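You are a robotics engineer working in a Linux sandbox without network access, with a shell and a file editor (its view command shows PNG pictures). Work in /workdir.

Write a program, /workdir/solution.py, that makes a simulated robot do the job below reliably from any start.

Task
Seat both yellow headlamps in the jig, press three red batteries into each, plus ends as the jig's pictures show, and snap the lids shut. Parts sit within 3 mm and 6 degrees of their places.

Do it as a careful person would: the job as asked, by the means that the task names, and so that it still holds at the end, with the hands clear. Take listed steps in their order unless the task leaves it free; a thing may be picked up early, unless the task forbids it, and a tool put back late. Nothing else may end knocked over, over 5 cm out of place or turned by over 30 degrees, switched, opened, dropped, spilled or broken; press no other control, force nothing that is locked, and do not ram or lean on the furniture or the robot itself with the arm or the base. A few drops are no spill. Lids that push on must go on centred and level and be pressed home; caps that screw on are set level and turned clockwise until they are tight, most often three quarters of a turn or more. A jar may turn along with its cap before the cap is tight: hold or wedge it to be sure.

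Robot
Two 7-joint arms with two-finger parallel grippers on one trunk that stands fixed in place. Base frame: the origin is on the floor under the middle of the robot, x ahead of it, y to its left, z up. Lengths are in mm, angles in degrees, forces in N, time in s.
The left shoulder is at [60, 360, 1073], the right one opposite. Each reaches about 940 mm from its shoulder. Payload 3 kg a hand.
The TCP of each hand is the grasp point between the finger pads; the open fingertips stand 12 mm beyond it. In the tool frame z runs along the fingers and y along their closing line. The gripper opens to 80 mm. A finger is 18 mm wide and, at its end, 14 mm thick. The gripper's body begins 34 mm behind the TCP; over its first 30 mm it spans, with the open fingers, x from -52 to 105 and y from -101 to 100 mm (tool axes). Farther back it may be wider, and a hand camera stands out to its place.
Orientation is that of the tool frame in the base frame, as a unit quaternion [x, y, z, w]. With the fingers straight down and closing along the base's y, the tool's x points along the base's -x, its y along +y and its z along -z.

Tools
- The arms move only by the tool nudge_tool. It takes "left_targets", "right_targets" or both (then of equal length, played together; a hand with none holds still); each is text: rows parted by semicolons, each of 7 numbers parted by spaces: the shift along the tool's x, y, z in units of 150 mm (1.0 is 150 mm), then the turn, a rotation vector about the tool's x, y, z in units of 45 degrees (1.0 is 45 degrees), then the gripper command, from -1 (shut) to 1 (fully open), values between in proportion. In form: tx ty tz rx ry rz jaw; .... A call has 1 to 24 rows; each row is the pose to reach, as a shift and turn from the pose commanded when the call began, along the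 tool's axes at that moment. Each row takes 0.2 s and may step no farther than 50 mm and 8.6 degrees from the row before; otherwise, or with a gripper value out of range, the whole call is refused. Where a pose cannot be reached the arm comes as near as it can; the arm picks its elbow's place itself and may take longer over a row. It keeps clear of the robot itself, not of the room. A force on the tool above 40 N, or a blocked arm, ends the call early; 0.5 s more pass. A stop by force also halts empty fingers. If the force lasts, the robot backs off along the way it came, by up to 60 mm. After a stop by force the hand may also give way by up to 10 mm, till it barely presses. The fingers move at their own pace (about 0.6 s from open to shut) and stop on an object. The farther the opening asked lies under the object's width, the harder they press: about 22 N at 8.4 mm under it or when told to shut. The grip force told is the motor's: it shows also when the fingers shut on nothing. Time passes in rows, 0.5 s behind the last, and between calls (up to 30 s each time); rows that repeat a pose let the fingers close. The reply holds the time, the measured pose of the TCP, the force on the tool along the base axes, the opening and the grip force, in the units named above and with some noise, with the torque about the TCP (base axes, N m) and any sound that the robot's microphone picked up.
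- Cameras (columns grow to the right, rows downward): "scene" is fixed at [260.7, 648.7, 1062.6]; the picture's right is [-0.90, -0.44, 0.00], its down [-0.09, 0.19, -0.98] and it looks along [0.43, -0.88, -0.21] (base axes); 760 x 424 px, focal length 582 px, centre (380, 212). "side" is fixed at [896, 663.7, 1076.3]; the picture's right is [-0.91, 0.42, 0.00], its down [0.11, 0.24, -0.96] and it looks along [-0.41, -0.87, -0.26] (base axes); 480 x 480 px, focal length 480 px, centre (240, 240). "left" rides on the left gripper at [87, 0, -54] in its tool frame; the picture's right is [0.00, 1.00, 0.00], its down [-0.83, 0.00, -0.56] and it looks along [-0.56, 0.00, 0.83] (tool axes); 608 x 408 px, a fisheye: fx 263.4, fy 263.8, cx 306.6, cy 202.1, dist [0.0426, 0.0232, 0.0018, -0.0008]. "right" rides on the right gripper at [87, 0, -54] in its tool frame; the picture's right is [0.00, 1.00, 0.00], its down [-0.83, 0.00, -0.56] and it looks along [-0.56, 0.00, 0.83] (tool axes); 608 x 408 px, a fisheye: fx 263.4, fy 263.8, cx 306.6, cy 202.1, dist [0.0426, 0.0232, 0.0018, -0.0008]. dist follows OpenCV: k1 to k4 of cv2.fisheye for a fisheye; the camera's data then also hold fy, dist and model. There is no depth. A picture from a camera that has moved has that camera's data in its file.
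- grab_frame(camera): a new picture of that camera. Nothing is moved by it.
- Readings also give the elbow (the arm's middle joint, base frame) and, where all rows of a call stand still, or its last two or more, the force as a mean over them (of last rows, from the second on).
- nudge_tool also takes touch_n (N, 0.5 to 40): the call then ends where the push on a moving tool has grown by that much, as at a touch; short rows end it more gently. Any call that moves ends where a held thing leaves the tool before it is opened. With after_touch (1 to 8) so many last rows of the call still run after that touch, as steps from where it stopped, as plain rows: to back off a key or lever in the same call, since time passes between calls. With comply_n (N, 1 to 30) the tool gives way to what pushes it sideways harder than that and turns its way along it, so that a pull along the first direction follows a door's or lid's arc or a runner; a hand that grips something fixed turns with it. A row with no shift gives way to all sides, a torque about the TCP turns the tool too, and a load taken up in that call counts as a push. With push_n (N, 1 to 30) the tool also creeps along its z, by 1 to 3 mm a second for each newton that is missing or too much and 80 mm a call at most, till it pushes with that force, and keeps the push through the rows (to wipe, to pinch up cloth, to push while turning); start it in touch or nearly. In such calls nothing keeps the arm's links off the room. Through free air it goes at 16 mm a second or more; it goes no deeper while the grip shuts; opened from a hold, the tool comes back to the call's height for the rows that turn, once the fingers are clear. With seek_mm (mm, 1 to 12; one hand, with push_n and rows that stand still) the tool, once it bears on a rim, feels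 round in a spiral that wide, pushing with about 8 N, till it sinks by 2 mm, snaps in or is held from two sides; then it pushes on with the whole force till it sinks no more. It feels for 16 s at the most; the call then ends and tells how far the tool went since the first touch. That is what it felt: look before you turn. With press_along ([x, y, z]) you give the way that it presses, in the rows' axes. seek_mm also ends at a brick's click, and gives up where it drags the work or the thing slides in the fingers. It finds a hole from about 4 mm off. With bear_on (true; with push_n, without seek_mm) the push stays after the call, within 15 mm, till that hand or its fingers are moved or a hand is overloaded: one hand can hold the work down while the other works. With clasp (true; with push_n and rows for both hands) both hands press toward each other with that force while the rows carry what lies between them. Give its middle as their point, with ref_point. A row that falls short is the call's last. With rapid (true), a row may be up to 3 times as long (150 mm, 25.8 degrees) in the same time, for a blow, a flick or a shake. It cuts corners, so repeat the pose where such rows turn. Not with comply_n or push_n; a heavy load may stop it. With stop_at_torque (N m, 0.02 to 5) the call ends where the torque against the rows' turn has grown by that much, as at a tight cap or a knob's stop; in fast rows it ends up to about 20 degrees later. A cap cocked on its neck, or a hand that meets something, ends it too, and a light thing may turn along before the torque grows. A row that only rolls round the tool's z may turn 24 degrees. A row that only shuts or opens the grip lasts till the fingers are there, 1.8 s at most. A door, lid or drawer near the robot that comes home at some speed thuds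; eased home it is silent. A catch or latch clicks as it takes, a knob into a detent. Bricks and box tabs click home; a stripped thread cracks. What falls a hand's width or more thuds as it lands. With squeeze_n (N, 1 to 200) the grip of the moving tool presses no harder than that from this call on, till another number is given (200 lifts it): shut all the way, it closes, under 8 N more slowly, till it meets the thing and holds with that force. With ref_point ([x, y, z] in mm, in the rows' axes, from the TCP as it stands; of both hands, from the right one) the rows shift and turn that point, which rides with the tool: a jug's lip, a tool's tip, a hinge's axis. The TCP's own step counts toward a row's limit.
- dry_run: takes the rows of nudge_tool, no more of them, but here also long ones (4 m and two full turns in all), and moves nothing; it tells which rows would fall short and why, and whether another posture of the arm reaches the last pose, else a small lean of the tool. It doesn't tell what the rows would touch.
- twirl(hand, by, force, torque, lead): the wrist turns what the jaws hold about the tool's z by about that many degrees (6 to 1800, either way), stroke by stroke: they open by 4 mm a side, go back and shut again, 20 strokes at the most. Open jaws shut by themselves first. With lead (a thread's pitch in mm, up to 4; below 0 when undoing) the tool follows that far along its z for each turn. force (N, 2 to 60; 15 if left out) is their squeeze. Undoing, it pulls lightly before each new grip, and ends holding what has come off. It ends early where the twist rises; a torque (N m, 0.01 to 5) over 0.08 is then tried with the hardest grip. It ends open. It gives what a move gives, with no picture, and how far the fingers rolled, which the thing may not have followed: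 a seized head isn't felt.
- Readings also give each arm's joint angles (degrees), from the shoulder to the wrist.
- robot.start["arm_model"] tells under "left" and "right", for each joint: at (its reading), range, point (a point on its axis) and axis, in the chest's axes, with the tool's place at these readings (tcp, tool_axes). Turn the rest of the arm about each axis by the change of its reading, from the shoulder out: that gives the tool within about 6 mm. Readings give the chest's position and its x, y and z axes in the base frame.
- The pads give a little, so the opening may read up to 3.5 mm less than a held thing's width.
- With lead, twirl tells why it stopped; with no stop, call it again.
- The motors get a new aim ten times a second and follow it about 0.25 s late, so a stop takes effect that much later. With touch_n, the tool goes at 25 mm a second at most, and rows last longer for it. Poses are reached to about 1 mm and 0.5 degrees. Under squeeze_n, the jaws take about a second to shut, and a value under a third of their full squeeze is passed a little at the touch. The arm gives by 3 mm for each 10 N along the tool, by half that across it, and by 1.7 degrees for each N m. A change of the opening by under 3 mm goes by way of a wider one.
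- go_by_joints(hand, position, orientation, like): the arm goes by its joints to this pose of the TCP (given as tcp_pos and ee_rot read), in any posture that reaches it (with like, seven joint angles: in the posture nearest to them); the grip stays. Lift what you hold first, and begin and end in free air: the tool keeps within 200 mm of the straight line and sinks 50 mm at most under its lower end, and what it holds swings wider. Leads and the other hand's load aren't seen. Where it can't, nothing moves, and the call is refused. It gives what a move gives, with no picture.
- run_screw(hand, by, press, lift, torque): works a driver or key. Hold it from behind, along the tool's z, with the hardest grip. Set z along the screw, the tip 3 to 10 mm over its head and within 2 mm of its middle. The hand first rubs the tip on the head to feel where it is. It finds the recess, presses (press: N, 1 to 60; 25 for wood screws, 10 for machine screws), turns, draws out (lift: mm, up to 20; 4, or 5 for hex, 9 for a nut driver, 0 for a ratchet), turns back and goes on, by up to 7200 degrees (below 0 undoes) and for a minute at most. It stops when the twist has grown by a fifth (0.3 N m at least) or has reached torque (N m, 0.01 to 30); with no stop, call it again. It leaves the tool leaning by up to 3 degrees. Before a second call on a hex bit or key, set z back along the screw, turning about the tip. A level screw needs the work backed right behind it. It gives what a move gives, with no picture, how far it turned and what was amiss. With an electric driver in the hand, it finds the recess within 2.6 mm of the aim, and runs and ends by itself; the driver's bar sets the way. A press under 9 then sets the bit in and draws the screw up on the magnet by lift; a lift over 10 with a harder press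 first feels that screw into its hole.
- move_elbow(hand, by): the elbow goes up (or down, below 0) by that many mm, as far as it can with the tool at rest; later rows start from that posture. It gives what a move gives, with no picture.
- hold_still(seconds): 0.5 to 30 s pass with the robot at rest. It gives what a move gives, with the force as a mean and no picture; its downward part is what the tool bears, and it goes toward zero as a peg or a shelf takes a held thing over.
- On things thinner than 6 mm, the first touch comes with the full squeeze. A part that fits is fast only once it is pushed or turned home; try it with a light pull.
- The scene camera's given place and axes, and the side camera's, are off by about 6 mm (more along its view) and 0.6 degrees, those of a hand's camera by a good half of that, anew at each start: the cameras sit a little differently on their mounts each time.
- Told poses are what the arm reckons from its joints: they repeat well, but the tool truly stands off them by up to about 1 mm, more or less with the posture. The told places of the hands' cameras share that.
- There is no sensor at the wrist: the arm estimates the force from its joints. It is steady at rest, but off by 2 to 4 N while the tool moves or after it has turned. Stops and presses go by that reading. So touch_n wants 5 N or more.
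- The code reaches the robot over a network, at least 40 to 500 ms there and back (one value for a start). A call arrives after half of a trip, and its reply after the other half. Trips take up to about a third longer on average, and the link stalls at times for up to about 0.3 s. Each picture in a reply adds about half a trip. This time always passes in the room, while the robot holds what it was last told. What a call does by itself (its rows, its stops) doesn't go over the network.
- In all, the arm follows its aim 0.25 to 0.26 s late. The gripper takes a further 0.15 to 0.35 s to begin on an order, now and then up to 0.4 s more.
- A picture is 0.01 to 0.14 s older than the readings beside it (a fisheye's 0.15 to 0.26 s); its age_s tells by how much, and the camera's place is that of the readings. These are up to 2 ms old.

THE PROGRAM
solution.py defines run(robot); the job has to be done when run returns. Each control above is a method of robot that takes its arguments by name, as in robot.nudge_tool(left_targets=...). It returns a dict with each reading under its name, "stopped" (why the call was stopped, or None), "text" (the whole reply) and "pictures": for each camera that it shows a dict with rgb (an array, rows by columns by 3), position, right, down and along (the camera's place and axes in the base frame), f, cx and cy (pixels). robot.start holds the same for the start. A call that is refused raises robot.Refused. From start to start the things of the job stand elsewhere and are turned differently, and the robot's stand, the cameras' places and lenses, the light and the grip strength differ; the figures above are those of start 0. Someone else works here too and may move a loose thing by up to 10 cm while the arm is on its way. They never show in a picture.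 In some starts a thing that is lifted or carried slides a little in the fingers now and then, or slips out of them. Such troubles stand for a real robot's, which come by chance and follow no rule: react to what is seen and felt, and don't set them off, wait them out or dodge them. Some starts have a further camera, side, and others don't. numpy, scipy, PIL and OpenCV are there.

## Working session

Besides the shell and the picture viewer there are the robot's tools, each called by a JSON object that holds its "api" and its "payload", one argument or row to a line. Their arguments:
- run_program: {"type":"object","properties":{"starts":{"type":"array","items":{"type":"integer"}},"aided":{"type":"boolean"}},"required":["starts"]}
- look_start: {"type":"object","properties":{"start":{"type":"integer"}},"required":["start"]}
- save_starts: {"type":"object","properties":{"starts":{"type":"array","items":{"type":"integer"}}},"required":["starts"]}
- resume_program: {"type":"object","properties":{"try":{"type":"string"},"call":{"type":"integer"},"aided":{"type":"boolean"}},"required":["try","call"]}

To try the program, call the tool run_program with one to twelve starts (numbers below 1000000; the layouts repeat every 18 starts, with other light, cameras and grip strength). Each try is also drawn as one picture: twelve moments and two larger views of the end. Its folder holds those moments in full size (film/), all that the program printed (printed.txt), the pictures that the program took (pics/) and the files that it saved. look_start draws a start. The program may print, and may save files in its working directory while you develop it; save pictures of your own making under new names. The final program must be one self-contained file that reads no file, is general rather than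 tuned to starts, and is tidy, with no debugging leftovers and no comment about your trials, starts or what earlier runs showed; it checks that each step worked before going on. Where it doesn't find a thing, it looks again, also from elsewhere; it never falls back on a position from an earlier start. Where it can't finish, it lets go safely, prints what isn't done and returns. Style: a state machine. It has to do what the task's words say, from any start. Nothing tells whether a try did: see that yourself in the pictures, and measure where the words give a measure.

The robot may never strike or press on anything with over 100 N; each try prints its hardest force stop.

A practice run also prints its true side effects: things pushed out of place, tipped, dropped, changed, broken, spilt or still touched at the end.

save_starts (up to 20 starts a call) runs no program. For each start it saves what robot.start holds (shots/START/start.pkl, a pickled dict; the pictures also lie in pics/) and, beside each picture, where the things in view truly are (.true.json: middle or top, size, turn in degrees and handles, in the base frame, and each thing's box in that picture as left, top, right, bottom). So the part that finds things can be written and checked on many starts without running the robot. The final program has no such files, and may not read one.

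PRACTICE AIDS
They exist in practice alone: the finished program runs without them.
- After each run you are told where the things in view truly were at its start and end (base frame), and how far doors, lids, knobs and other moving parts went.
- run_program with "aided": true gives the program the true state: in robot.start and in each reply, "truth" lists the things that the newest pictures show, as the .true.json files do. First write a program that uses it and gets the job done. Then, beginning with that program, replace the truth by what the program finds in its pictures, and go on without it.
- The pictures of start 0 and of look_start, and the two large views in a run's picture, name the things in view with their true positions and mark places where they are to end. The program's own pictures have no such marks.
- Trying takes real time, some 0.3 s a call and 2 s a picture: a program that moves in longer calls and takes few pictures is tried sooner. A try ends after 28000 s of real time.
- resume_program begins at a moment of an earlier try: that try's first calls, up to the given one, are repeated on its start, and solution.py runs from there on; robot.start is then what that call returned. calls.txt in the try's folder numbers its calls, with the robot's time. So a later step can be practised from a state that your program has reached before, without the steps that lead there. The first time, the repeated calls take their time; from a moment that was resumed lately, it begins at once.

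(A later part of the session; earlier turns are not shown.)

```bash
cd /workdir && ls && wc -l src/*.py && cat src/e_job.py
```

```text
__pycache__
build.py
cal0.py
carrystat.py
closeups.py
devhook.py
devlib.py
dv.py
e1.py
e2.py
e3.py
e4.py
e5.py
e6.py
ed.py
endsheet.py
endtruth.py
exp.py
fault1.py
fault2.py
fault3.py
final_v2.py
final_v3.py
final_v4.py
geo.py
hook.py
jigtrace.py
lampstat.py
lg.sh
loaded.py
ls.sh
mont.py
off.py
ortho.py
pics
play.py
probe.py
replay.py
runs
seatstat.py
seq.py
shots
slides.py
sol.py
solution.py
src
src_bak
src_v2
src_v3
start0
t1.py
t10.py
t11.py
t12.py
t13.py
t14.py
t15.py
t2.py
t3.py
t30.py
t31.py
t32.py
t33.py
t34.py
t35.py
t36.py
t4.py
t5.py
t6.py
t7.py
t7b.py
t8.py
t9.py
tmp
trk.py
  172 src/a_geometry.py
  482 src/b_vision.py
  474 src/c_planning.py
  105 src/d_arm.py
  656 src/e_job.py
 1889 total


# ---------------------------------------------------------------------------- the job

POCKETS, SLOTS = (0, 1), (0, 1, 2)
MOST_STEPS, MOST_SETBACKS, MOST_SEARCHES = 400, 30, 8
SLIDES = {"lamp": np.r_[2.5, 0.3, 2.5, 0, 6, 0.3],      # how far a held thing may shift and turn, in its own axes
          "battery": np.r_[0.3, 2, 1.5, 0, 1.5, 1]}
SEARCH_SPOTS = ((-90, 0), (-90, -230), (60, -250), (-90, 250), (50, 220), (60, 0))      # round the jig's foot
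POCKET_TRIES = ((0, 0), (-1.2, 0), (1.2, 0), (0, 1.8), (0, -1.8), (-2.3, 0), (2.3, 0))   # round a lamp's target
LID_PRESS_ANGLE = 32.0                      # from here on a lid is pressed shut from above


class State(enum.Enum):
    """Each value names the method of Job that runs the state and returns the next one."""
    LOCATE = "locate"
    SEARCH = "search"
    CHECK_JIG = "check_jig"
    CHOOSE = "choose"
    LOOK = "look"
    AIM = "aim"
    TOW = "tow"
    GRASP = "grasp"
    CARRY = "carry"
    SET_DOWN = "set_down"
    SEAT_LAMP = "seat_lamp"
    LAY_BATTERY = "lay_battery"
    PRESS_BATTERY = "press_battery"
    INSPECT = "inspect"
    SWING_LID = "swing_lid"
    SNAP_LID = "snap_lid"
    CHECK_LID = "check_lid"
    RECOVER = "recover"
    GIVE_UP = "give_up"
    FINISH = "finish"


@dataclass
class Seat:
    """A lamp that sits in a pocket of the jig."""
    pose: Pose
    lid: float = 180.0
    laid: set = field(default_factory=set)      # slots in which a battery lies the right way round
    pressed: set = field(default_factory=set)   # those of them where it was then pressed home
    inspected: bool = True
    doubts: int = 0                             # views in a row that did not show what should be there
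    closing: bool = False                       # work on the lid has begun
    latched: bool = False                       # the lid has clicked or come fully home
    shut: bool = False                          # and has been seen to stay down

    def boxes(self):
        return carried(self.pose, lamp_boxes(self.lid))


class Job:
    """The state machine, with what is known about the bench."""

    def __init__(self, robot):
        self.robot = robot
        self.arms = {name: Arm(robot, name) for name in ("left", "right")}
        self.arm = self.bench = self.polarity = None
        self.loose, self.seats = [], {}
        self.thing = self.step = self.pocket = self.last_view = None
        self.setbacks, self.searches, self.stalled, self.jig_in_doubt = 0, 0, False, False

    def run(self):
        """Step from state to state; a setback leads to RECOVER, and too many of them to GIVE_UP."""
        state, endings = State.LOCATE, (State.GIVE_UP, State.FINISH)
        for steps in itertools.count():
            if state not in endings and (steps > MOST_STEPS or self.setbacks > MOST_SETBACKS):
                state = State.GIVE_UP
            try:
                state = getattr(self, state.value)()
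            except (Setback, self.robot.Refused) as setback:
                print(f"Setback in {state.name}: {setback}")
                self.setbacks, self.stalled = self.setbacks + 1, isinstance(setback, Stall)
                state = None if state in endings else State.RECOVER
            if state is None:
                break
        print("Not done: " + "; ".join(self.undone()) if self.undone() else "Both headlamps are loaded and shut.")

    def undone(self):
        """What is left of the job, in words."""
        items = []
        for pocket, side in zip(POCKETS, ("right", "left")):
            seat = self.seats.get(pocket)
            if not seat:
                items.append(f"no headlamp is seated, loaded and shut in the {side} pocket")
            elif len(seat.pressed) < len(SLOTS):
                items.append(f"the {side} headlamp has only {len(seat.pressed)} of its 3 batteries and is open")
            elif not seat.shut:
                items.append(f"the {side} headlamp is loaded but its lid is not shut")
        return items

    # ------------------------------------------------------------------------ moving and seeing

    def planner(self, ignore=None, room=2.5):
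        rows = [self.bench.boxes()] + [thing.boxes() for thing in self.loose if thing is not ignore]
        rows += [seat.boxes()[:2 if seat is ignore else None] for seat in self.seats.values()]
        return Planner({name: arm.reach for name, arm in self.arms.items()}, self.bench, np.vstack(rows), room)

    def travel(self, goal, jaw=None):
        """Take the working arm to a pose by a free way."""
        corners = self.arm.reach.route(self.arm.tool, goal, self.arm.body(jaw), self.planner().roomy)
        if corners is None:
            raise Blocked(f"the {self.arm.name} arm has no free way")
        self.arm.move(corners, jaw)

    def park(self):
        """Draw the working arm back: out of the things' way in a line, then by its joints."""
        arm = self.arm
        if norm(arm.tool.p - arm.reach.rest.p) > 20:
            way = arm.reach.line(arm.tool, arm.reach.rest)
            if arm.tool.p[2] < arm.reach.rest.p[2] - 60 or norm(arm.tool.p - arm.reach.rest.p) > 250:
                self.travel(way[(len(way) - 1) // 2])
            arm.fold()

    def use(self, hand):
        """Make one arm the working one, after the other has drawn back."""
        for self.arm in self.arms.values():
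            if self.arm.name != hand:
                self.park()
        self.arm = self.arms[hand]

    def handy(self, point):
        """The hand for work at a point: the one at work, unless the other is clearly nearer."""
        return min(self.arms.values(), key=lambda arm: norm(point - arm.reach.shoulder) - 130 * (arm is self.arm)).name

    def look_at(self, hand, point, distance, sight=-Z, near=None, jaw=80.0):
        """A view of a point, from a pose that is handy to `near` or to where the hand is."""
        self.use(hand)
        body, planner = self.arm.body(jaw), self.planner()
        for tool in itertools.islice(planner.lookouts(hand, near or self.arm.tool, point, distance, body, sight), 6):
            corners = self.arm.reach.route(self.arm.tool, tool, body, planner.roomy)
            if corners:
                self.arm.move(corners, jaw)
                return self.arm.view()
        raise Blocked(f"the {hand} camera cannot be brought to its mark")

    def notice(self, view, kind, farthest):
        """Bring the loose things of a kind up to date with a view.  On a seated lamp, only steep views count."""
        eye, planner = view.camera.p, self.planner()
        if kind == "lamp":
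            found = [pose for pose in find_lamps(view, self.bench, farthest)
                     if all(norm(pose.p - seat.pose.p) > 18 for seat in self.seats.values())]
        else:
            found = [pose for pose in find_batteries(view, self.bench, farthest) if not self.in_slot(pose, eye)]
        found = [pose for pose in found if not self.bench.over_lamp(pose.p) or angle_between(eye - pose.p, Z) < 35]
        known = [thing for thing in self.loose if thing.kind == kind]
        outdated = [thing for thing in known if norm(thing.middle() - eye) < min(0.85 * farthest, 1.3 * thing.seen_from)
                    and view.shows(thing.middle()) and planner.in_sight(eye, thing.middle() + 4 * Z)]
        self.loose = [thing for thing in self.loose if thing not in outdated]
        for pose in found:
            fresh = Thing(kind, pose, norm(pose.p - eye))
            twin = min(known, key=fresh.mismatch, default=None)
            if twin and fresh.mismatch(twin) < 1:
                known.remove(twin)
                if twin in outdated or fresh.seen_from < twin.seen_from:
                    twin.pose, twin.seen_from = fresh.pose, fresh.seen_from
                fresh = twin
            if fresh not in self.loose:
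                self.loose.append(fresh)

    def in_slot(self, pose, eye):
        """Whether a battery seen from `eye` is one that lies in its slot."""
        slots = [self.target((pocket, slot)) for pocket, seat in self.seats.items() for slot in seat.laid]
        rays = [(slot.inverse() @ eye, slot.inverse() @ pose.p) for slot in slots]
        return any(np.all(np.abs(a + (b - a) * (1 - a[2]) / (b[2] - a[2])) < (12, 4, 2)) for a, b in rays)

    def target(self, place):
        """Where a lamp or battery belongs for a place, which is (pocket,) or (pocket, slot)."""
        if len(place) == 1:
            return self.bench.pocket(place[0])
        lamp = self.seats[place[0]].pose if place[0] in self.seats else self.bench.pocket(place[0])
        return slot_pose(lamp, place[1], self.polarity[place])

    def places(self, kind):
        """The places that still wait for a thing of this kind."""
        if kind == "lamp":
            return [(pocket,) for pocket in POCKETS if pocket not in self.seats]
        taken = {(pocket, slot) for pocket, seat in self.seats.items() for slot in seat.laid}
        return [place for place in itertools.product(POCKETS, SLOTS) if place not in taken]

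    def ready(self, kind):
        """Those of them that may be filled now.  The middle slot comes first: its battery guides the other two in."""
        places = self.places(kind)
        return [place for place in places if kind == "lamp" or place[1] == 1 or (place[0], 1) not in places]

    def missing(self, kind):
        """How many things of a kind have yet to be found."""
        return len(self.places(kind)) - sum(thing.kind == kind for thing in self.loose)

    def measure_jig(self, view, expected, spread):
        """The jig stands loose on its board, so it is measured anew where a view shows its pictures.
        Their rows look alike, so a large shift is believed only from a view of them all."""
        pose, support = jig_outline(self.polarity).track(view, expected, np.r_[spread, spread, 0, 0, 0, spread / 3])
        if support > (0.35 if norm(pose.p - expected.p) < 4 else 0.75):
            self.bench.jig = pose

    def measure_seat(self, view, pocket):
        """A seated lamp has a little play, so it is measured anew before each step."""
        pose, support = RIM.track(view, self.bench.pocket(pocket), np.r_[1.5, 1.5, 0.3, 0.3, 0.3, 1.5])
        seat = self.seats[pocket]
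        if support < 0.35:
            seat.doubts += 1
            if seat.doubts > 3 and not self.arm.load:
                del self.seats[pocket]
                self.bench.occupied.remove(pocket)
            raise Setback("the headlamp is not seen in its pocket")
        seat.pose = level(np.r_[pose.p[:2], self.bench.pocket(pocket).p[2]], pose.yaw())

    def shows_battery(self, view, place):
        """Whether a slot holds a battery that points as the jig's picture does."""
        target = self.target(place)
        pose, support = BATTERY.track(view, target.shifted(1.5 * Z), np.r_[1.5, 0.7, 1.5, 0, 5, 1.5])
        in_place = np.all(np.abs(target.inverse() @ pose.p) < (5, 3.5, 7))
        return in_place and support > 0.5 and plus_ahead(view, pose) > 0.2

    # ------------------------------------------------------------------------ finding things

    def locate(self):
        """Calibrate the cameras, find the jig, its pictures, the leaflet and the parts, and look behind the jig."""
        views = []
        for arm in self.arms.values():
            picture = arm.picture()
            if not arm.calibrate(picture):
                raise Setback(f"the {arm.name} camera does not make out its fingers")
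            views.append(arm.view(picture))
        jig = find_jig(views[0]) or find_jig(views[1])
        if not jig:
            raise Setback("the jig is not seen")
        self.bench = Bench(jig)
        self.bench.leaflet = find_leaflet(views, self.bench.table)
        close = [self.look_at(hand, jig @ (-20, 0, 0), 190, jig.R @ (0.3, side, -1))
                 for hand, side in (("left", -0.4), ("right", 0.4))]
        sightings = [(view, pose) for view in close if (pose := find_jig(view, jig))]
        if not sightings:
            raise Setback("the jig is not seen from close by")
        *middle, yaw = np.mean([np.r_[pose.p, pose.yaw()] for _, pose in sightings], axis=0)
        self.bench = Bench(level(middle, yaw))
        self.bench.leaflet = find_leaflet(views + close, self.bench.table)
        if not self.bench.leaflet:
            raise Setback("the leaflet is not seen")
        self.polarity = read_polarity(sightings)
        for view in views + close:
            self.notice(view, "lamp", 560)
            self.notice(view, "battery", 520)
        self.notice(self.look_at(self.arm.name, self.bench.table @ (85, 0, BOARD_HEIGHT), 220), "battery", 330)
        return State.SEARCH if max(map(self.missing, ("lamp", "battery"))) > 0 else State.CHOOSE

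    def search(self):
        """Look over the bench until everything that is still needed has been seen; each round looks differently."""
        self.searches += 1
        if self.searches > MOST_SEARCHES:
            return State.GIVE_UP
        sight = turn(137 * self.searches * Z) @ (0.4, 0, -1)
        spots = [self.bench.table @ (x, y, 0) for x, y in SEARCH_SPOTS]
        for spot in sorted(spots, key=lambda spot: norm(spot - self.arm.tool.p)):
            kinds = [kind for kind in ("lamp", "battery") if self.missing(kind) > 0]
            if not kinds:
                break
            with contextlib.suppress(Blocked):
                view = self.look_at(self.handy(spot), spot, 260, sight)
                for kind in kinds:
                    self.notice(view, kind, 450)
        return State.CHOOSE

    def check_jig(self):
        """After a setback near the jig, see whether it still stands where it did."""
        before, self.jig_in_doubt = self.bench.jig, False
        sight = turn(137 * self.setbacks * Z) @ (0.25, 0, -1)
        view = self.look_at(self.handy(before.p), before @ (PICTURE_X, 0, 0), 220, sight)
        found = find_jig(view, before)
        if found:
            self.measure_jig(view, Pose(np.r_[found.p[:2], before.p[2]], found.R), 2)
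            for seat in self.seats.values():
                seat.pose = self.bench.jig @ before.inverse() @ seat.pose
        return State.CHOOSE

    def choose(self):
        """Lamps first, then batteries, then lids; batteries that the open lids would hem in are moved early."""
< truncated lines 364-431 >
...was seen.")
            self.loose = [other for other in self.loose if other is not thing]
            return State.CHOOSE
        if norm((thing.middle() - mark)[:2]) > 20:
            return State.LOOK
        self.settle(thing, [self.last_view])
        self.step = self.plan(thing)
        if not self.step:
            raise Setback(f"no arm can get at the {thing.kind}")
        return State.AIM

    def settle(self, thing, views):
        """A thing that seems to lie flat is fitted again at the height of the surface under it."""
        pose = thing.pose
        height, tilt = self.bench.floor(pose.p) + thing.rest_height(), angle_between(pose.R[:, 2], Z)
        if tilt < 12 and pose.p[2] < height + min(2.5, 4 - tilt / 4) and not self.bench.over_lamp(pose.p):
            flat = level(np.r_[pose.p[:2], height], pose.yaw())
            thing.pose, _ = thing.outline().refine(views, flat, np.r_[5, 5, 0, 0, 0, 8], reaches=(5, 3, 2))

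    def aim(self):
        """Hover over the thing, measure it from this second place too, and plan again."""
        thing, step = self.thing, self.step
        self.use(step.hand)
        self.travel(step.start().shifted(HOVER * step.up()), step.opening())
        views = [self.arm.view(), self.last_view]
        pose, support = triangulate(thing.outline(), views, thing.pose)
        if support.min() < 0.3 or support.max() < 0.5:
            raise Setback(f"the {thing.kind} is not where it was a moment ago")
        thing.pose = pose if thing.kind == "lamp" else Pose(pose.p, upright(pose.R[:, 0]))
        self.settle(thing, views)
        if not self.planner(ignore=thing).confirms(step):
            self.step = self.plan(thing)
            if not self.step:
                raise Setback(f"no arm can get at the {thing.kind}")
            self.use(self.step.hand)
        self.travel(self.step.start().shifted(HOVER / 2 * self.step.up()), self.step.opening())
        return State.TOW if isinstance(self.step, Tow) else State.GRASP

    # ------------------------------------------------------------------------ handling things

    def tow(self):
        """Draw the thing into the open under the shut fingertips."""
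        arm, step = self.arm, self.step
        print(f"Drawing a {step.thing.kind} clear of its neighbours.")
        if not arm.feel(step.start().shifted(-7 * Z)) or arm.tool.p[2] > step.start().p[2] + 3:
            raise Setback(f"the fingertips did not come down on the {step.thing.kind}")
        pressed = arm.tool.shifted(-1.8 * Z)
        arm.play([pressed] * 2)
        arm.play(arm.reach.line(pressed, pressed.shifted(step.stroke), 3.0), touch_n=14)
        arm.rise(HOVER)
        step.thing.pose = step.target
        return State.LOOK

    def grasp(self):
        """Come down round the thing, shut the jaws, check their width and lift."""
        arm, step = self.arm, self.step
        arm.feel(step.start())
        if norm(arm.tool.p - step.start().p) > 2.2:
            raise Setback(f"the fingers met something on their way to the {step.thing.kind}")
        arm.set_jaw(0, squeeze_n=200)
        if not arm.holds(step.grip.width):
            raise Setback(f"the jaws closed to {arm.width:.0f} mm on the {step.thing.kind}")
        self.loose.remove(step.thing)
        arm.load = [step.thing.boxes(step.grip.held.inverse())]
        arm.rise(HOVER, step.up())
        return State.CARRY

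    def carry(self):
        """Bring the load over its target, and measure both there."""
        arm, step = self.arm, self.step
        self.travel(step.end().shifted(HOVER * Z))
        view, pose = arm.view(), arm.tool @ step.grip.held.inverse()
        if not arm.holds(step.grip.width):
            raise Setback(f"the {step.thing.kind} is no longer held")
        if not step.place:
            self.notice(view.without(step.thing.boxes(pose) + margin(6)), "battery", 220)
            others = [thing.boxes() for thing in self.loose]
            if others and clearance(carried(step.end(), arm.body(step.grip.width + 8)), np.vstack(others)) < 1:
                raise Setback("the chosen spot is taken")
            return State.SET_DOWN
        if overlook(step.grip.held) > 12 or step.thing.kind == "battery":
            pose, support = step.thing.outline().track(view, pose, SLIDES[step.thing.kind])
            if support < 0.35:
                raise Setback(f"the {step.thing.kind} has shifted in the fingers")
            seen = pose if step.thing.kind == "lamp" else level(pose.p, pose.yaw())
            step.grip = replace(step.grip, held=seen.inverse() @ arm.tool)
        view = view.without(step.thing.boxes(pose))
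        if step.thing.kind == "battery":
            self.measure_seat(view, step.place[0])
        else:
            self.measure_jig(view, self.bench.jig, 1.2)
        step.target = self.target(step.place)
        return State.LAY_BATTERY if step.thing.kind == "battery" else State.SEAT_LAMP

    def lower(self, beyond, tolerance, tries=((0, 0),)):
        """Lower the load till it touches, or to a little beyond its target, and let go there.
        Where it stops too high, it is lifted for the next try: sliding it about would drag the jig along."""
        arm, step = self.arm, self.step
        for x, y in tries:
            tool = step.end().shifted(step.target.R @ (x, y, 0))
            arm.move([tool.shifted(12 * Z)], step=12)
            arm.feel(tool.shifted(-beyond * Z), 6, 2)
            if arm.tool.p[2] <= tool.p[2] + tolerance:
                break
        if not arm.holds(step.grip.width):
            raise Setback(f"the {step.thing.kind} is no longer held")
        if arm.tool.p[2] > tool.p[2] + tolerance:
            raise Setback(f"the {step.thing.kind} stops {arm.tool.p[2] - tool.p[2]:.0f} mm too high")
        arm.set_jaw(step.grip.width + 8)
        arm.load = []
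        step.thing.pose, step.thing.seen_from = step.target, math.inf
        self.loose.append(step.thing)
        arm.rise(HOVER + 8)

    def set_down(self):
        """Put the load on its spot on the bench; it is looked at anew before its next step."""
        self.lower(3, 8)
        print(f"A {self.step.thing.kind} is moved to a handier spot.")
        return State.CHOOSE

    def seat_lamp(self):
        """Lower the lamp into its pocket, and see that it sits there."""
        lamp, (pocket,) = self.step.thing, self.step.place
        self.lower(4, 3, POCKET_TRIES)
        view = self.look_at(self.arm.name, lamp.pose.p, 170)
        self.measure_jig(view, self.bench.jig, 2.5)
        lamp.pose, support = OPEN_LAMP.track(view, self.bench.pocket(pocket), np.r_[2, 2, 2, 3, 3, 3])
        offset = self.bench.pocket(pocket).inverse() @ lamp.pose
        if support < 0.4 or np.abs(offset.p).max() > 3 or norm(turn_vector(offset.R)) > 5:
            raise Setback("the headlamp does not sit in its pocket")
        self.seats[pocket] = Seat(lamp.pose)
        self.loose = [thing for thing in self.loose if thing is not lamp and self.places(thing.kind)]
        self.bench.occupied.add(pocket)
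        self.measure_seat(view, pocket)
        print("A headlamp is seated.")
        return State.CHOOSE

    def lay_battery(self):
        """Let the battery go in its slot, which is inspected next."""
        pocket, slot = self.step.place
        self.lower(0, 2.5)
        self.loose.remove(self.step.thing)
        self.seats[pocket].laid.add(slot)
        self.seats[pocket].inspected = False
        return State.CHOOSE

    def inspect(self):
        """See which slots hold a battery the right way round, and whether any other lies about."""
        seat = self.seats[self.pocket]
        sight = turn(137 * (self.setbacks + seat.doubts) * Z) @ (0.35 * bool(seat.doubts), 0, -1)
        view = self.look_at(self.handy(seat.pose.p), seat.pose.p, 150, sight, jaw=max(self.arm.jaw, 30))
        self.measure_seat(view, self.pocket)
        seen = {slot for slot in SLOTS if self.shows_battery(view, (self.pocket, slot))}
        if seat.laid - seen and seat.doubts < 2:
            seat.doubts += 1
            return State.INSPECT
        seat.laid, seat.pressed, seat.inspected, seat.doubts = seen, seat.pressed & seen, True, 0
        self.notice(view, "battery", 260)
        return State.CHOOSE

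    def press(self, point, height, depth, force):
        """Press a point of the lamp at work with the shut fingertips; tells how far above it they stopped."""
        seat = self.seats[self.pocket]
        planner = self.planner(ignore=seat)
        options = {hand: planner.press(hand, arm.tool, seat.pose, point, height) for hand, arm in self.arms.items()}
        hand = min(options, key=lambda hand: options[hand][0] + 4 * (self.arms[hand] is not self.arm))
        tool = options[hand][1]
        if tool is None:
            raise Setback("no arm can press there")
        self.use(hand)
        if self.arm.jaw > 0:
            self.travel(tool.shifted((height + 15) * Z), 0)
        self.arm.move([tool.shifted(height * Z)], step=12)
        self.arm.feel(tool.shifted(-depth * Z), force, 2)
        gap, clicked = self.arm.tool.p[2] - tool.p[2], "click" in self.arm.reply["text"]
        self.arm.rise(HOVER + 8)
        return gap, clicked

    def press_battery(self):
        """Press a battery down near its minus end, where it rides on the spring."""
        seat = self.seats[self.pocket]
        slot = min(seat.laid - seat.pressed)
        plus = self.polarity[self.pocket, slot]
        point = np.array([(slot - 1) * SLOT_PITCH - 1.5, -8 * plus, BATTERY_RADIUS - SLOT_DEPTH])
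        gap, _ = self.press(point, 14, 7, 14)
        seat.inspected = False
        if gap > 1.8:
            raise Setback(f"the battery stands {gap:.0f} mm proud of its slot")
        seat.pressed.add(slot)
        print("A battery is pressed in.")
        return State.CHOOSE

    def swing_lid(self):
        """Turn the lid over in strokes; the hand turns with it so that the lamp is not lifted."""
        seat = self.seats[self.pocket]
        seat.closing, seat.inspected = True, False
        planner = self.planner(ignore=seat)
        ways = [(hand, yaw) for hand in self.arms for yaw in (180, 0)]
        hand, yaw = max(ways, key=lambda way: len(planner.lid_stroke(*way, seat.pose, seat.lid, LID_PRESS_ANGLE))
                        + 1.5 * (way[0] == self.handy(seat.pose.p)))
        self.use(hand)
        arm, beside = self.arm, False
        while seat.lid > LID_PRESS_ANGLE + 6:
            arc = planner.lid_stroke(hand, yaw, seat.pose, seat.lid, LID_PRESS_ANGLE)
            if len(arc) < 3:
                raise Setback("no arm can turn the lid")
            if beside:
                arm.move(arc[:1])
            else:
                self.travel(arc[0].shifted((HOVER + 10) * Z), LID_OPENING)
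                if arm.feel(arc[0]):
                    raise Setback("the fingers met something on their way to the lid")
            arm.set_jaw(0, squeeze_n=12)
            if not arm.holds(LAMP_LENGTH):
                raise Setback(f"the jaws closed to {arm.width:.0f} mm on the lid")
            if arm.play(arc[1:] + arc[-1:]):
                raise Setback("the lid does not turn freely")
            seat.lid, beside = seat.lid - 4 * (len(arc) - 1), True
            arm.set_jaw(LID_OPENING, squeeze_n=200)
        arm.rise(HOVER + 8)
        return State.CHECK_LID

    def snap_lid(self):
        """Press the lid down on its catch: it has to click or come fully home."""
        seat = self.seats[self.pocket]
        seat.inspected = False
        gap, clicked = self.press(np.array([-12, 0, LID_HEIGHT]), 30, 7, 16)
        seat.latched = clicked or gap < 0.5
        if not seat.latched:
            raise Setback(f"the lid stops {gap:.0f} mm short of its catch")
        return State.CHECK_LID

    def check_lid(self):
        """See from the side how far the lid stands open."""
        seat = self.seats[self.pocket]
        hand = self.handy(seat.pose.p)
        side = -np.sign(self.arms[hand].reach.shoulder[1]) * (-1) ** seat.doubts
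        view = self.look_at(hand, seat.pose @ (10, 0, 10), 170, seat.pose.R @ (0, side, -1.2))
        seat.lid = lid_angle(view, seat.pose)
        if seat.latched and seat.lid > 10 and not seat.doubts:
            seat.doubts += 1
            return State.CHECK_LID
        seat.latched = seat.shut = seat.latched and seat.lid <= 10
        seat.inspected, seat.doubts = True, 0
        if seat.shut:
            print("A lid is snapped shut.")
        return State.CHOOSE

    # ------------------------------------------------------------------------ setbacks and the end

    def recover(self):
        """Get the hand clear.  A load still held is tried again or put aside; all else is looked at anew."""
        arm, step = self.arm, self.step
        if not self.polarity:
            for arm in sorted(self.arms.values(), key=lambda arm: arm is not self.arm):
                arm.move([Pose(arm.reach.watch, attitude(30 * (self.setbacks % 3 - 1)))], 80)
            return State.LOCATE if self.setbacks < 6 else State.GIVE_UP
        if self.thing:
            self.thing.setbacks += 1
        self.jig_in_doubt |= norm(arm.tool.p - self.bench.jig.p) < 170
        if arm.load and arm.holds(step.grip.width):
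            self.back_off()
            if step.thing.setbacks % 2 == 0 or not step.place:
                self.step = self.stage(step.thing, [(0, step.hand, step.grip)]) or step
            return State.CARRY
        if arm.load:
            point = (arm.tool @ step.grip.held.inverse()).p
            step.thing.pose = level(np.r_[point[:2], self.bench.floor(point) + step.thing.rest_height()])
            self.loose.append(step.thing)
        self.let_go()
        for seat in self.seats.values():
            if len(seat.pressed) < len(SLOTS) and norm(seat.pose.p - arm.tool.p) < 150:
                seat.inspected = False
        return State.CHOOSE

    def back_off(self):
        """Rise clear of the things; an arm that has stalled also goes to rest for a fresh posture."""
        if clearance(carried(self.arm.tool, self.arm.body()), self.planner().roomy) < 14:
            self.arm.rise(HOVER)
        if self.stalled:
            self.park()

    def let_go(self):
        """Open the jaws if they press on anything, and get clear."""
        arm = self.arm
        arm.load = []
        if arm.jaw < arm.width - 3:
            arm.set_jaw(min(arm.width + 8, 80))
        self.back_off()

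    def give_up(self):
        """Lower whatever is still held till it touches, and let go."""
        if not self.polarity:
            return None
        if self.arm.load:
            self.arm.feel(self.arm.tool.shifted((self.bench.table.p[2] - self.arm.tool.p[2]) * Z))
        self.let_go()
        return State.FINISH

    def finish(self):
        """Draw both hands clear."""
        for self.arm in self.arms.values():
            self.park()
        return None


def run(robot):
    Job(robot).run()
```

```bash
cd /workdir && sed -n 250,335p src/e_job.py
```

```text
    def search(self):
        """Look over the bench until everything that is still needed has been seen; each round looks differently."""
        self.searches += 1
        if self.searches > MOST_SEARCHES:
            return State.GIVE_UP
        sight = turn(137 * self.searches * Z) @ (0.4, 0, -1)
        spots = [self.bench.table @ (x, y, 0) for x, y in SEARCH_SPOTS]
        for spot in sorted(spots, key=lambda spot: norm(spot - self.arm.tool.p)):
            kinds = [kind for kind in ("lamp", "battery") if self.missing(kind) > 0]
            if not kinds:
                break
            with contextlib.suppress(Blocked):
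                view = self.look_at(self.handy(spot), spot, 260, sight)
                for kind in kinds:
                    self.notice(view, kind, 450)
        return State.CHOOSE

    def check_jig(self):
        """After a setback near the jig, see whether it still stands where it did."""
        before, self.jig_in_doubt = self.bench.jig, False
        sight = turn(137 * self.setbacks * Z) @ (0.25, 0, -1)
        view = self.look_at(self.handy(before.p), before @ (PICTURE_X, 0, 0), 220, sight)
        found = find_jig(view, before)
        if found:
            self.measure_jig(view, Pose(np.r_[found.p[:2], before.p[2]], found.R), 2)
            for seat in self.seats.values():
                seat.pose = self.bench.jig @ before.inverse() @ seat.pose
        return State.CHOOSE

    def choose(self):
        """Lamps first, then batteries, then lids; batteries that the open lids would hem in are moved early."""
        self.thing = self.step = None
        if self.jig_in_doubt:
            return State.CHECK_JIG
        for self.pocket, seat in self.seats.items():
            if not seat.inspected:
                return State.CHECK_LID if seat.closing else State.INSPECT
            if seat.laid - seat.pressed:
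                return State.PRESS_BATTERY
        if self.places("lamp"):
            due = [thing for thing in self.loose if thing.kind == "lamp"
                   or thing.setbacks < 3 + len(self.seats) and self.bench.under_lids(thing.pose.p)]
        elif self.places("battery"):
            due = [thing for thing in self.loose if thing.kind == "battery"]
        else:
            for self.pocket, seat in self.seats.items():
                if not seat.shut:
                    return State.SWING_LID if seat.lid > LID_PRESS_ANGLE + 15 else State.SNAP_LID
            return State.FINISH
        if not due:
            return State.SEARCH
        self.thing = min(due, key=self.urgency)
        return State.LOOK

    def urgency(self, thing):
        """Sorts batteries before lamps, then the untroubled, those that lie on a lamp, and the near ones first."""
        return (thing.kind == "lamp", thing.setbacks, not self.bench.over_lamp(thing.pose.p),
                norm(thing.middle() - self.arm.tool.p))

    def plan(self, thing):
        """The next step for a thing: to its place if possible, else to a handier spot, else a tow.
        After a setback, grips with more room are preferred."""
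        planner = self.planner(ignore=thing, room=2.5 + 2 * (thing.setbacks % 3))
        picks = planner.picks(thing, self.arms)
        if not any(map(easy, picks)) and (thing.setbacks % 2 or all(grip.cost >= 18 for _, _, grip in picks)):
            tow = None if self.bench.over_lamp(thing.pose.p) else planner.tow(thing)
            if tow or not picks:
                return tow
        picks = [(cost + 2 * (hand != self.arm.name), hand, grip) for cost, hand, grip in picks]
        picks.sort(key=lambda pick: pick[0])
        places, best = self.ready(thing.kind), None
        if thing.kind == "lamp" or not self.places("lamp"):
            transfers = [planner.direct(thing, picks, self.target(place), place) for place in places]
            best = min(filter(None, transfers), key=lambda transfer: transfer.cost, default=None)
        if best is None:
            best = self.stage(thing, picks[:120])
        return best

    def stage(self, thing, picks):
        """A transfer to a free spot on the bench from which the thing can go on to a place."""
        lamps = [other.pose for other in self.loose if other.kind == "lamp" and other is not thing]
        keep_free = np.vstack([carried(self.bench.pocket(pocket), lamp_boxes()) for pocket in POCKETS]
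                              + [box((-35, 70), (-75, 75), (-40, 10), lamp) for lamp in lamps])
        targets = [(self.target(place), place) for place in self.ready(thing.kind)]
        return self.planner(ignore=thing).staged(thing, picks, targets, keep_free)
```

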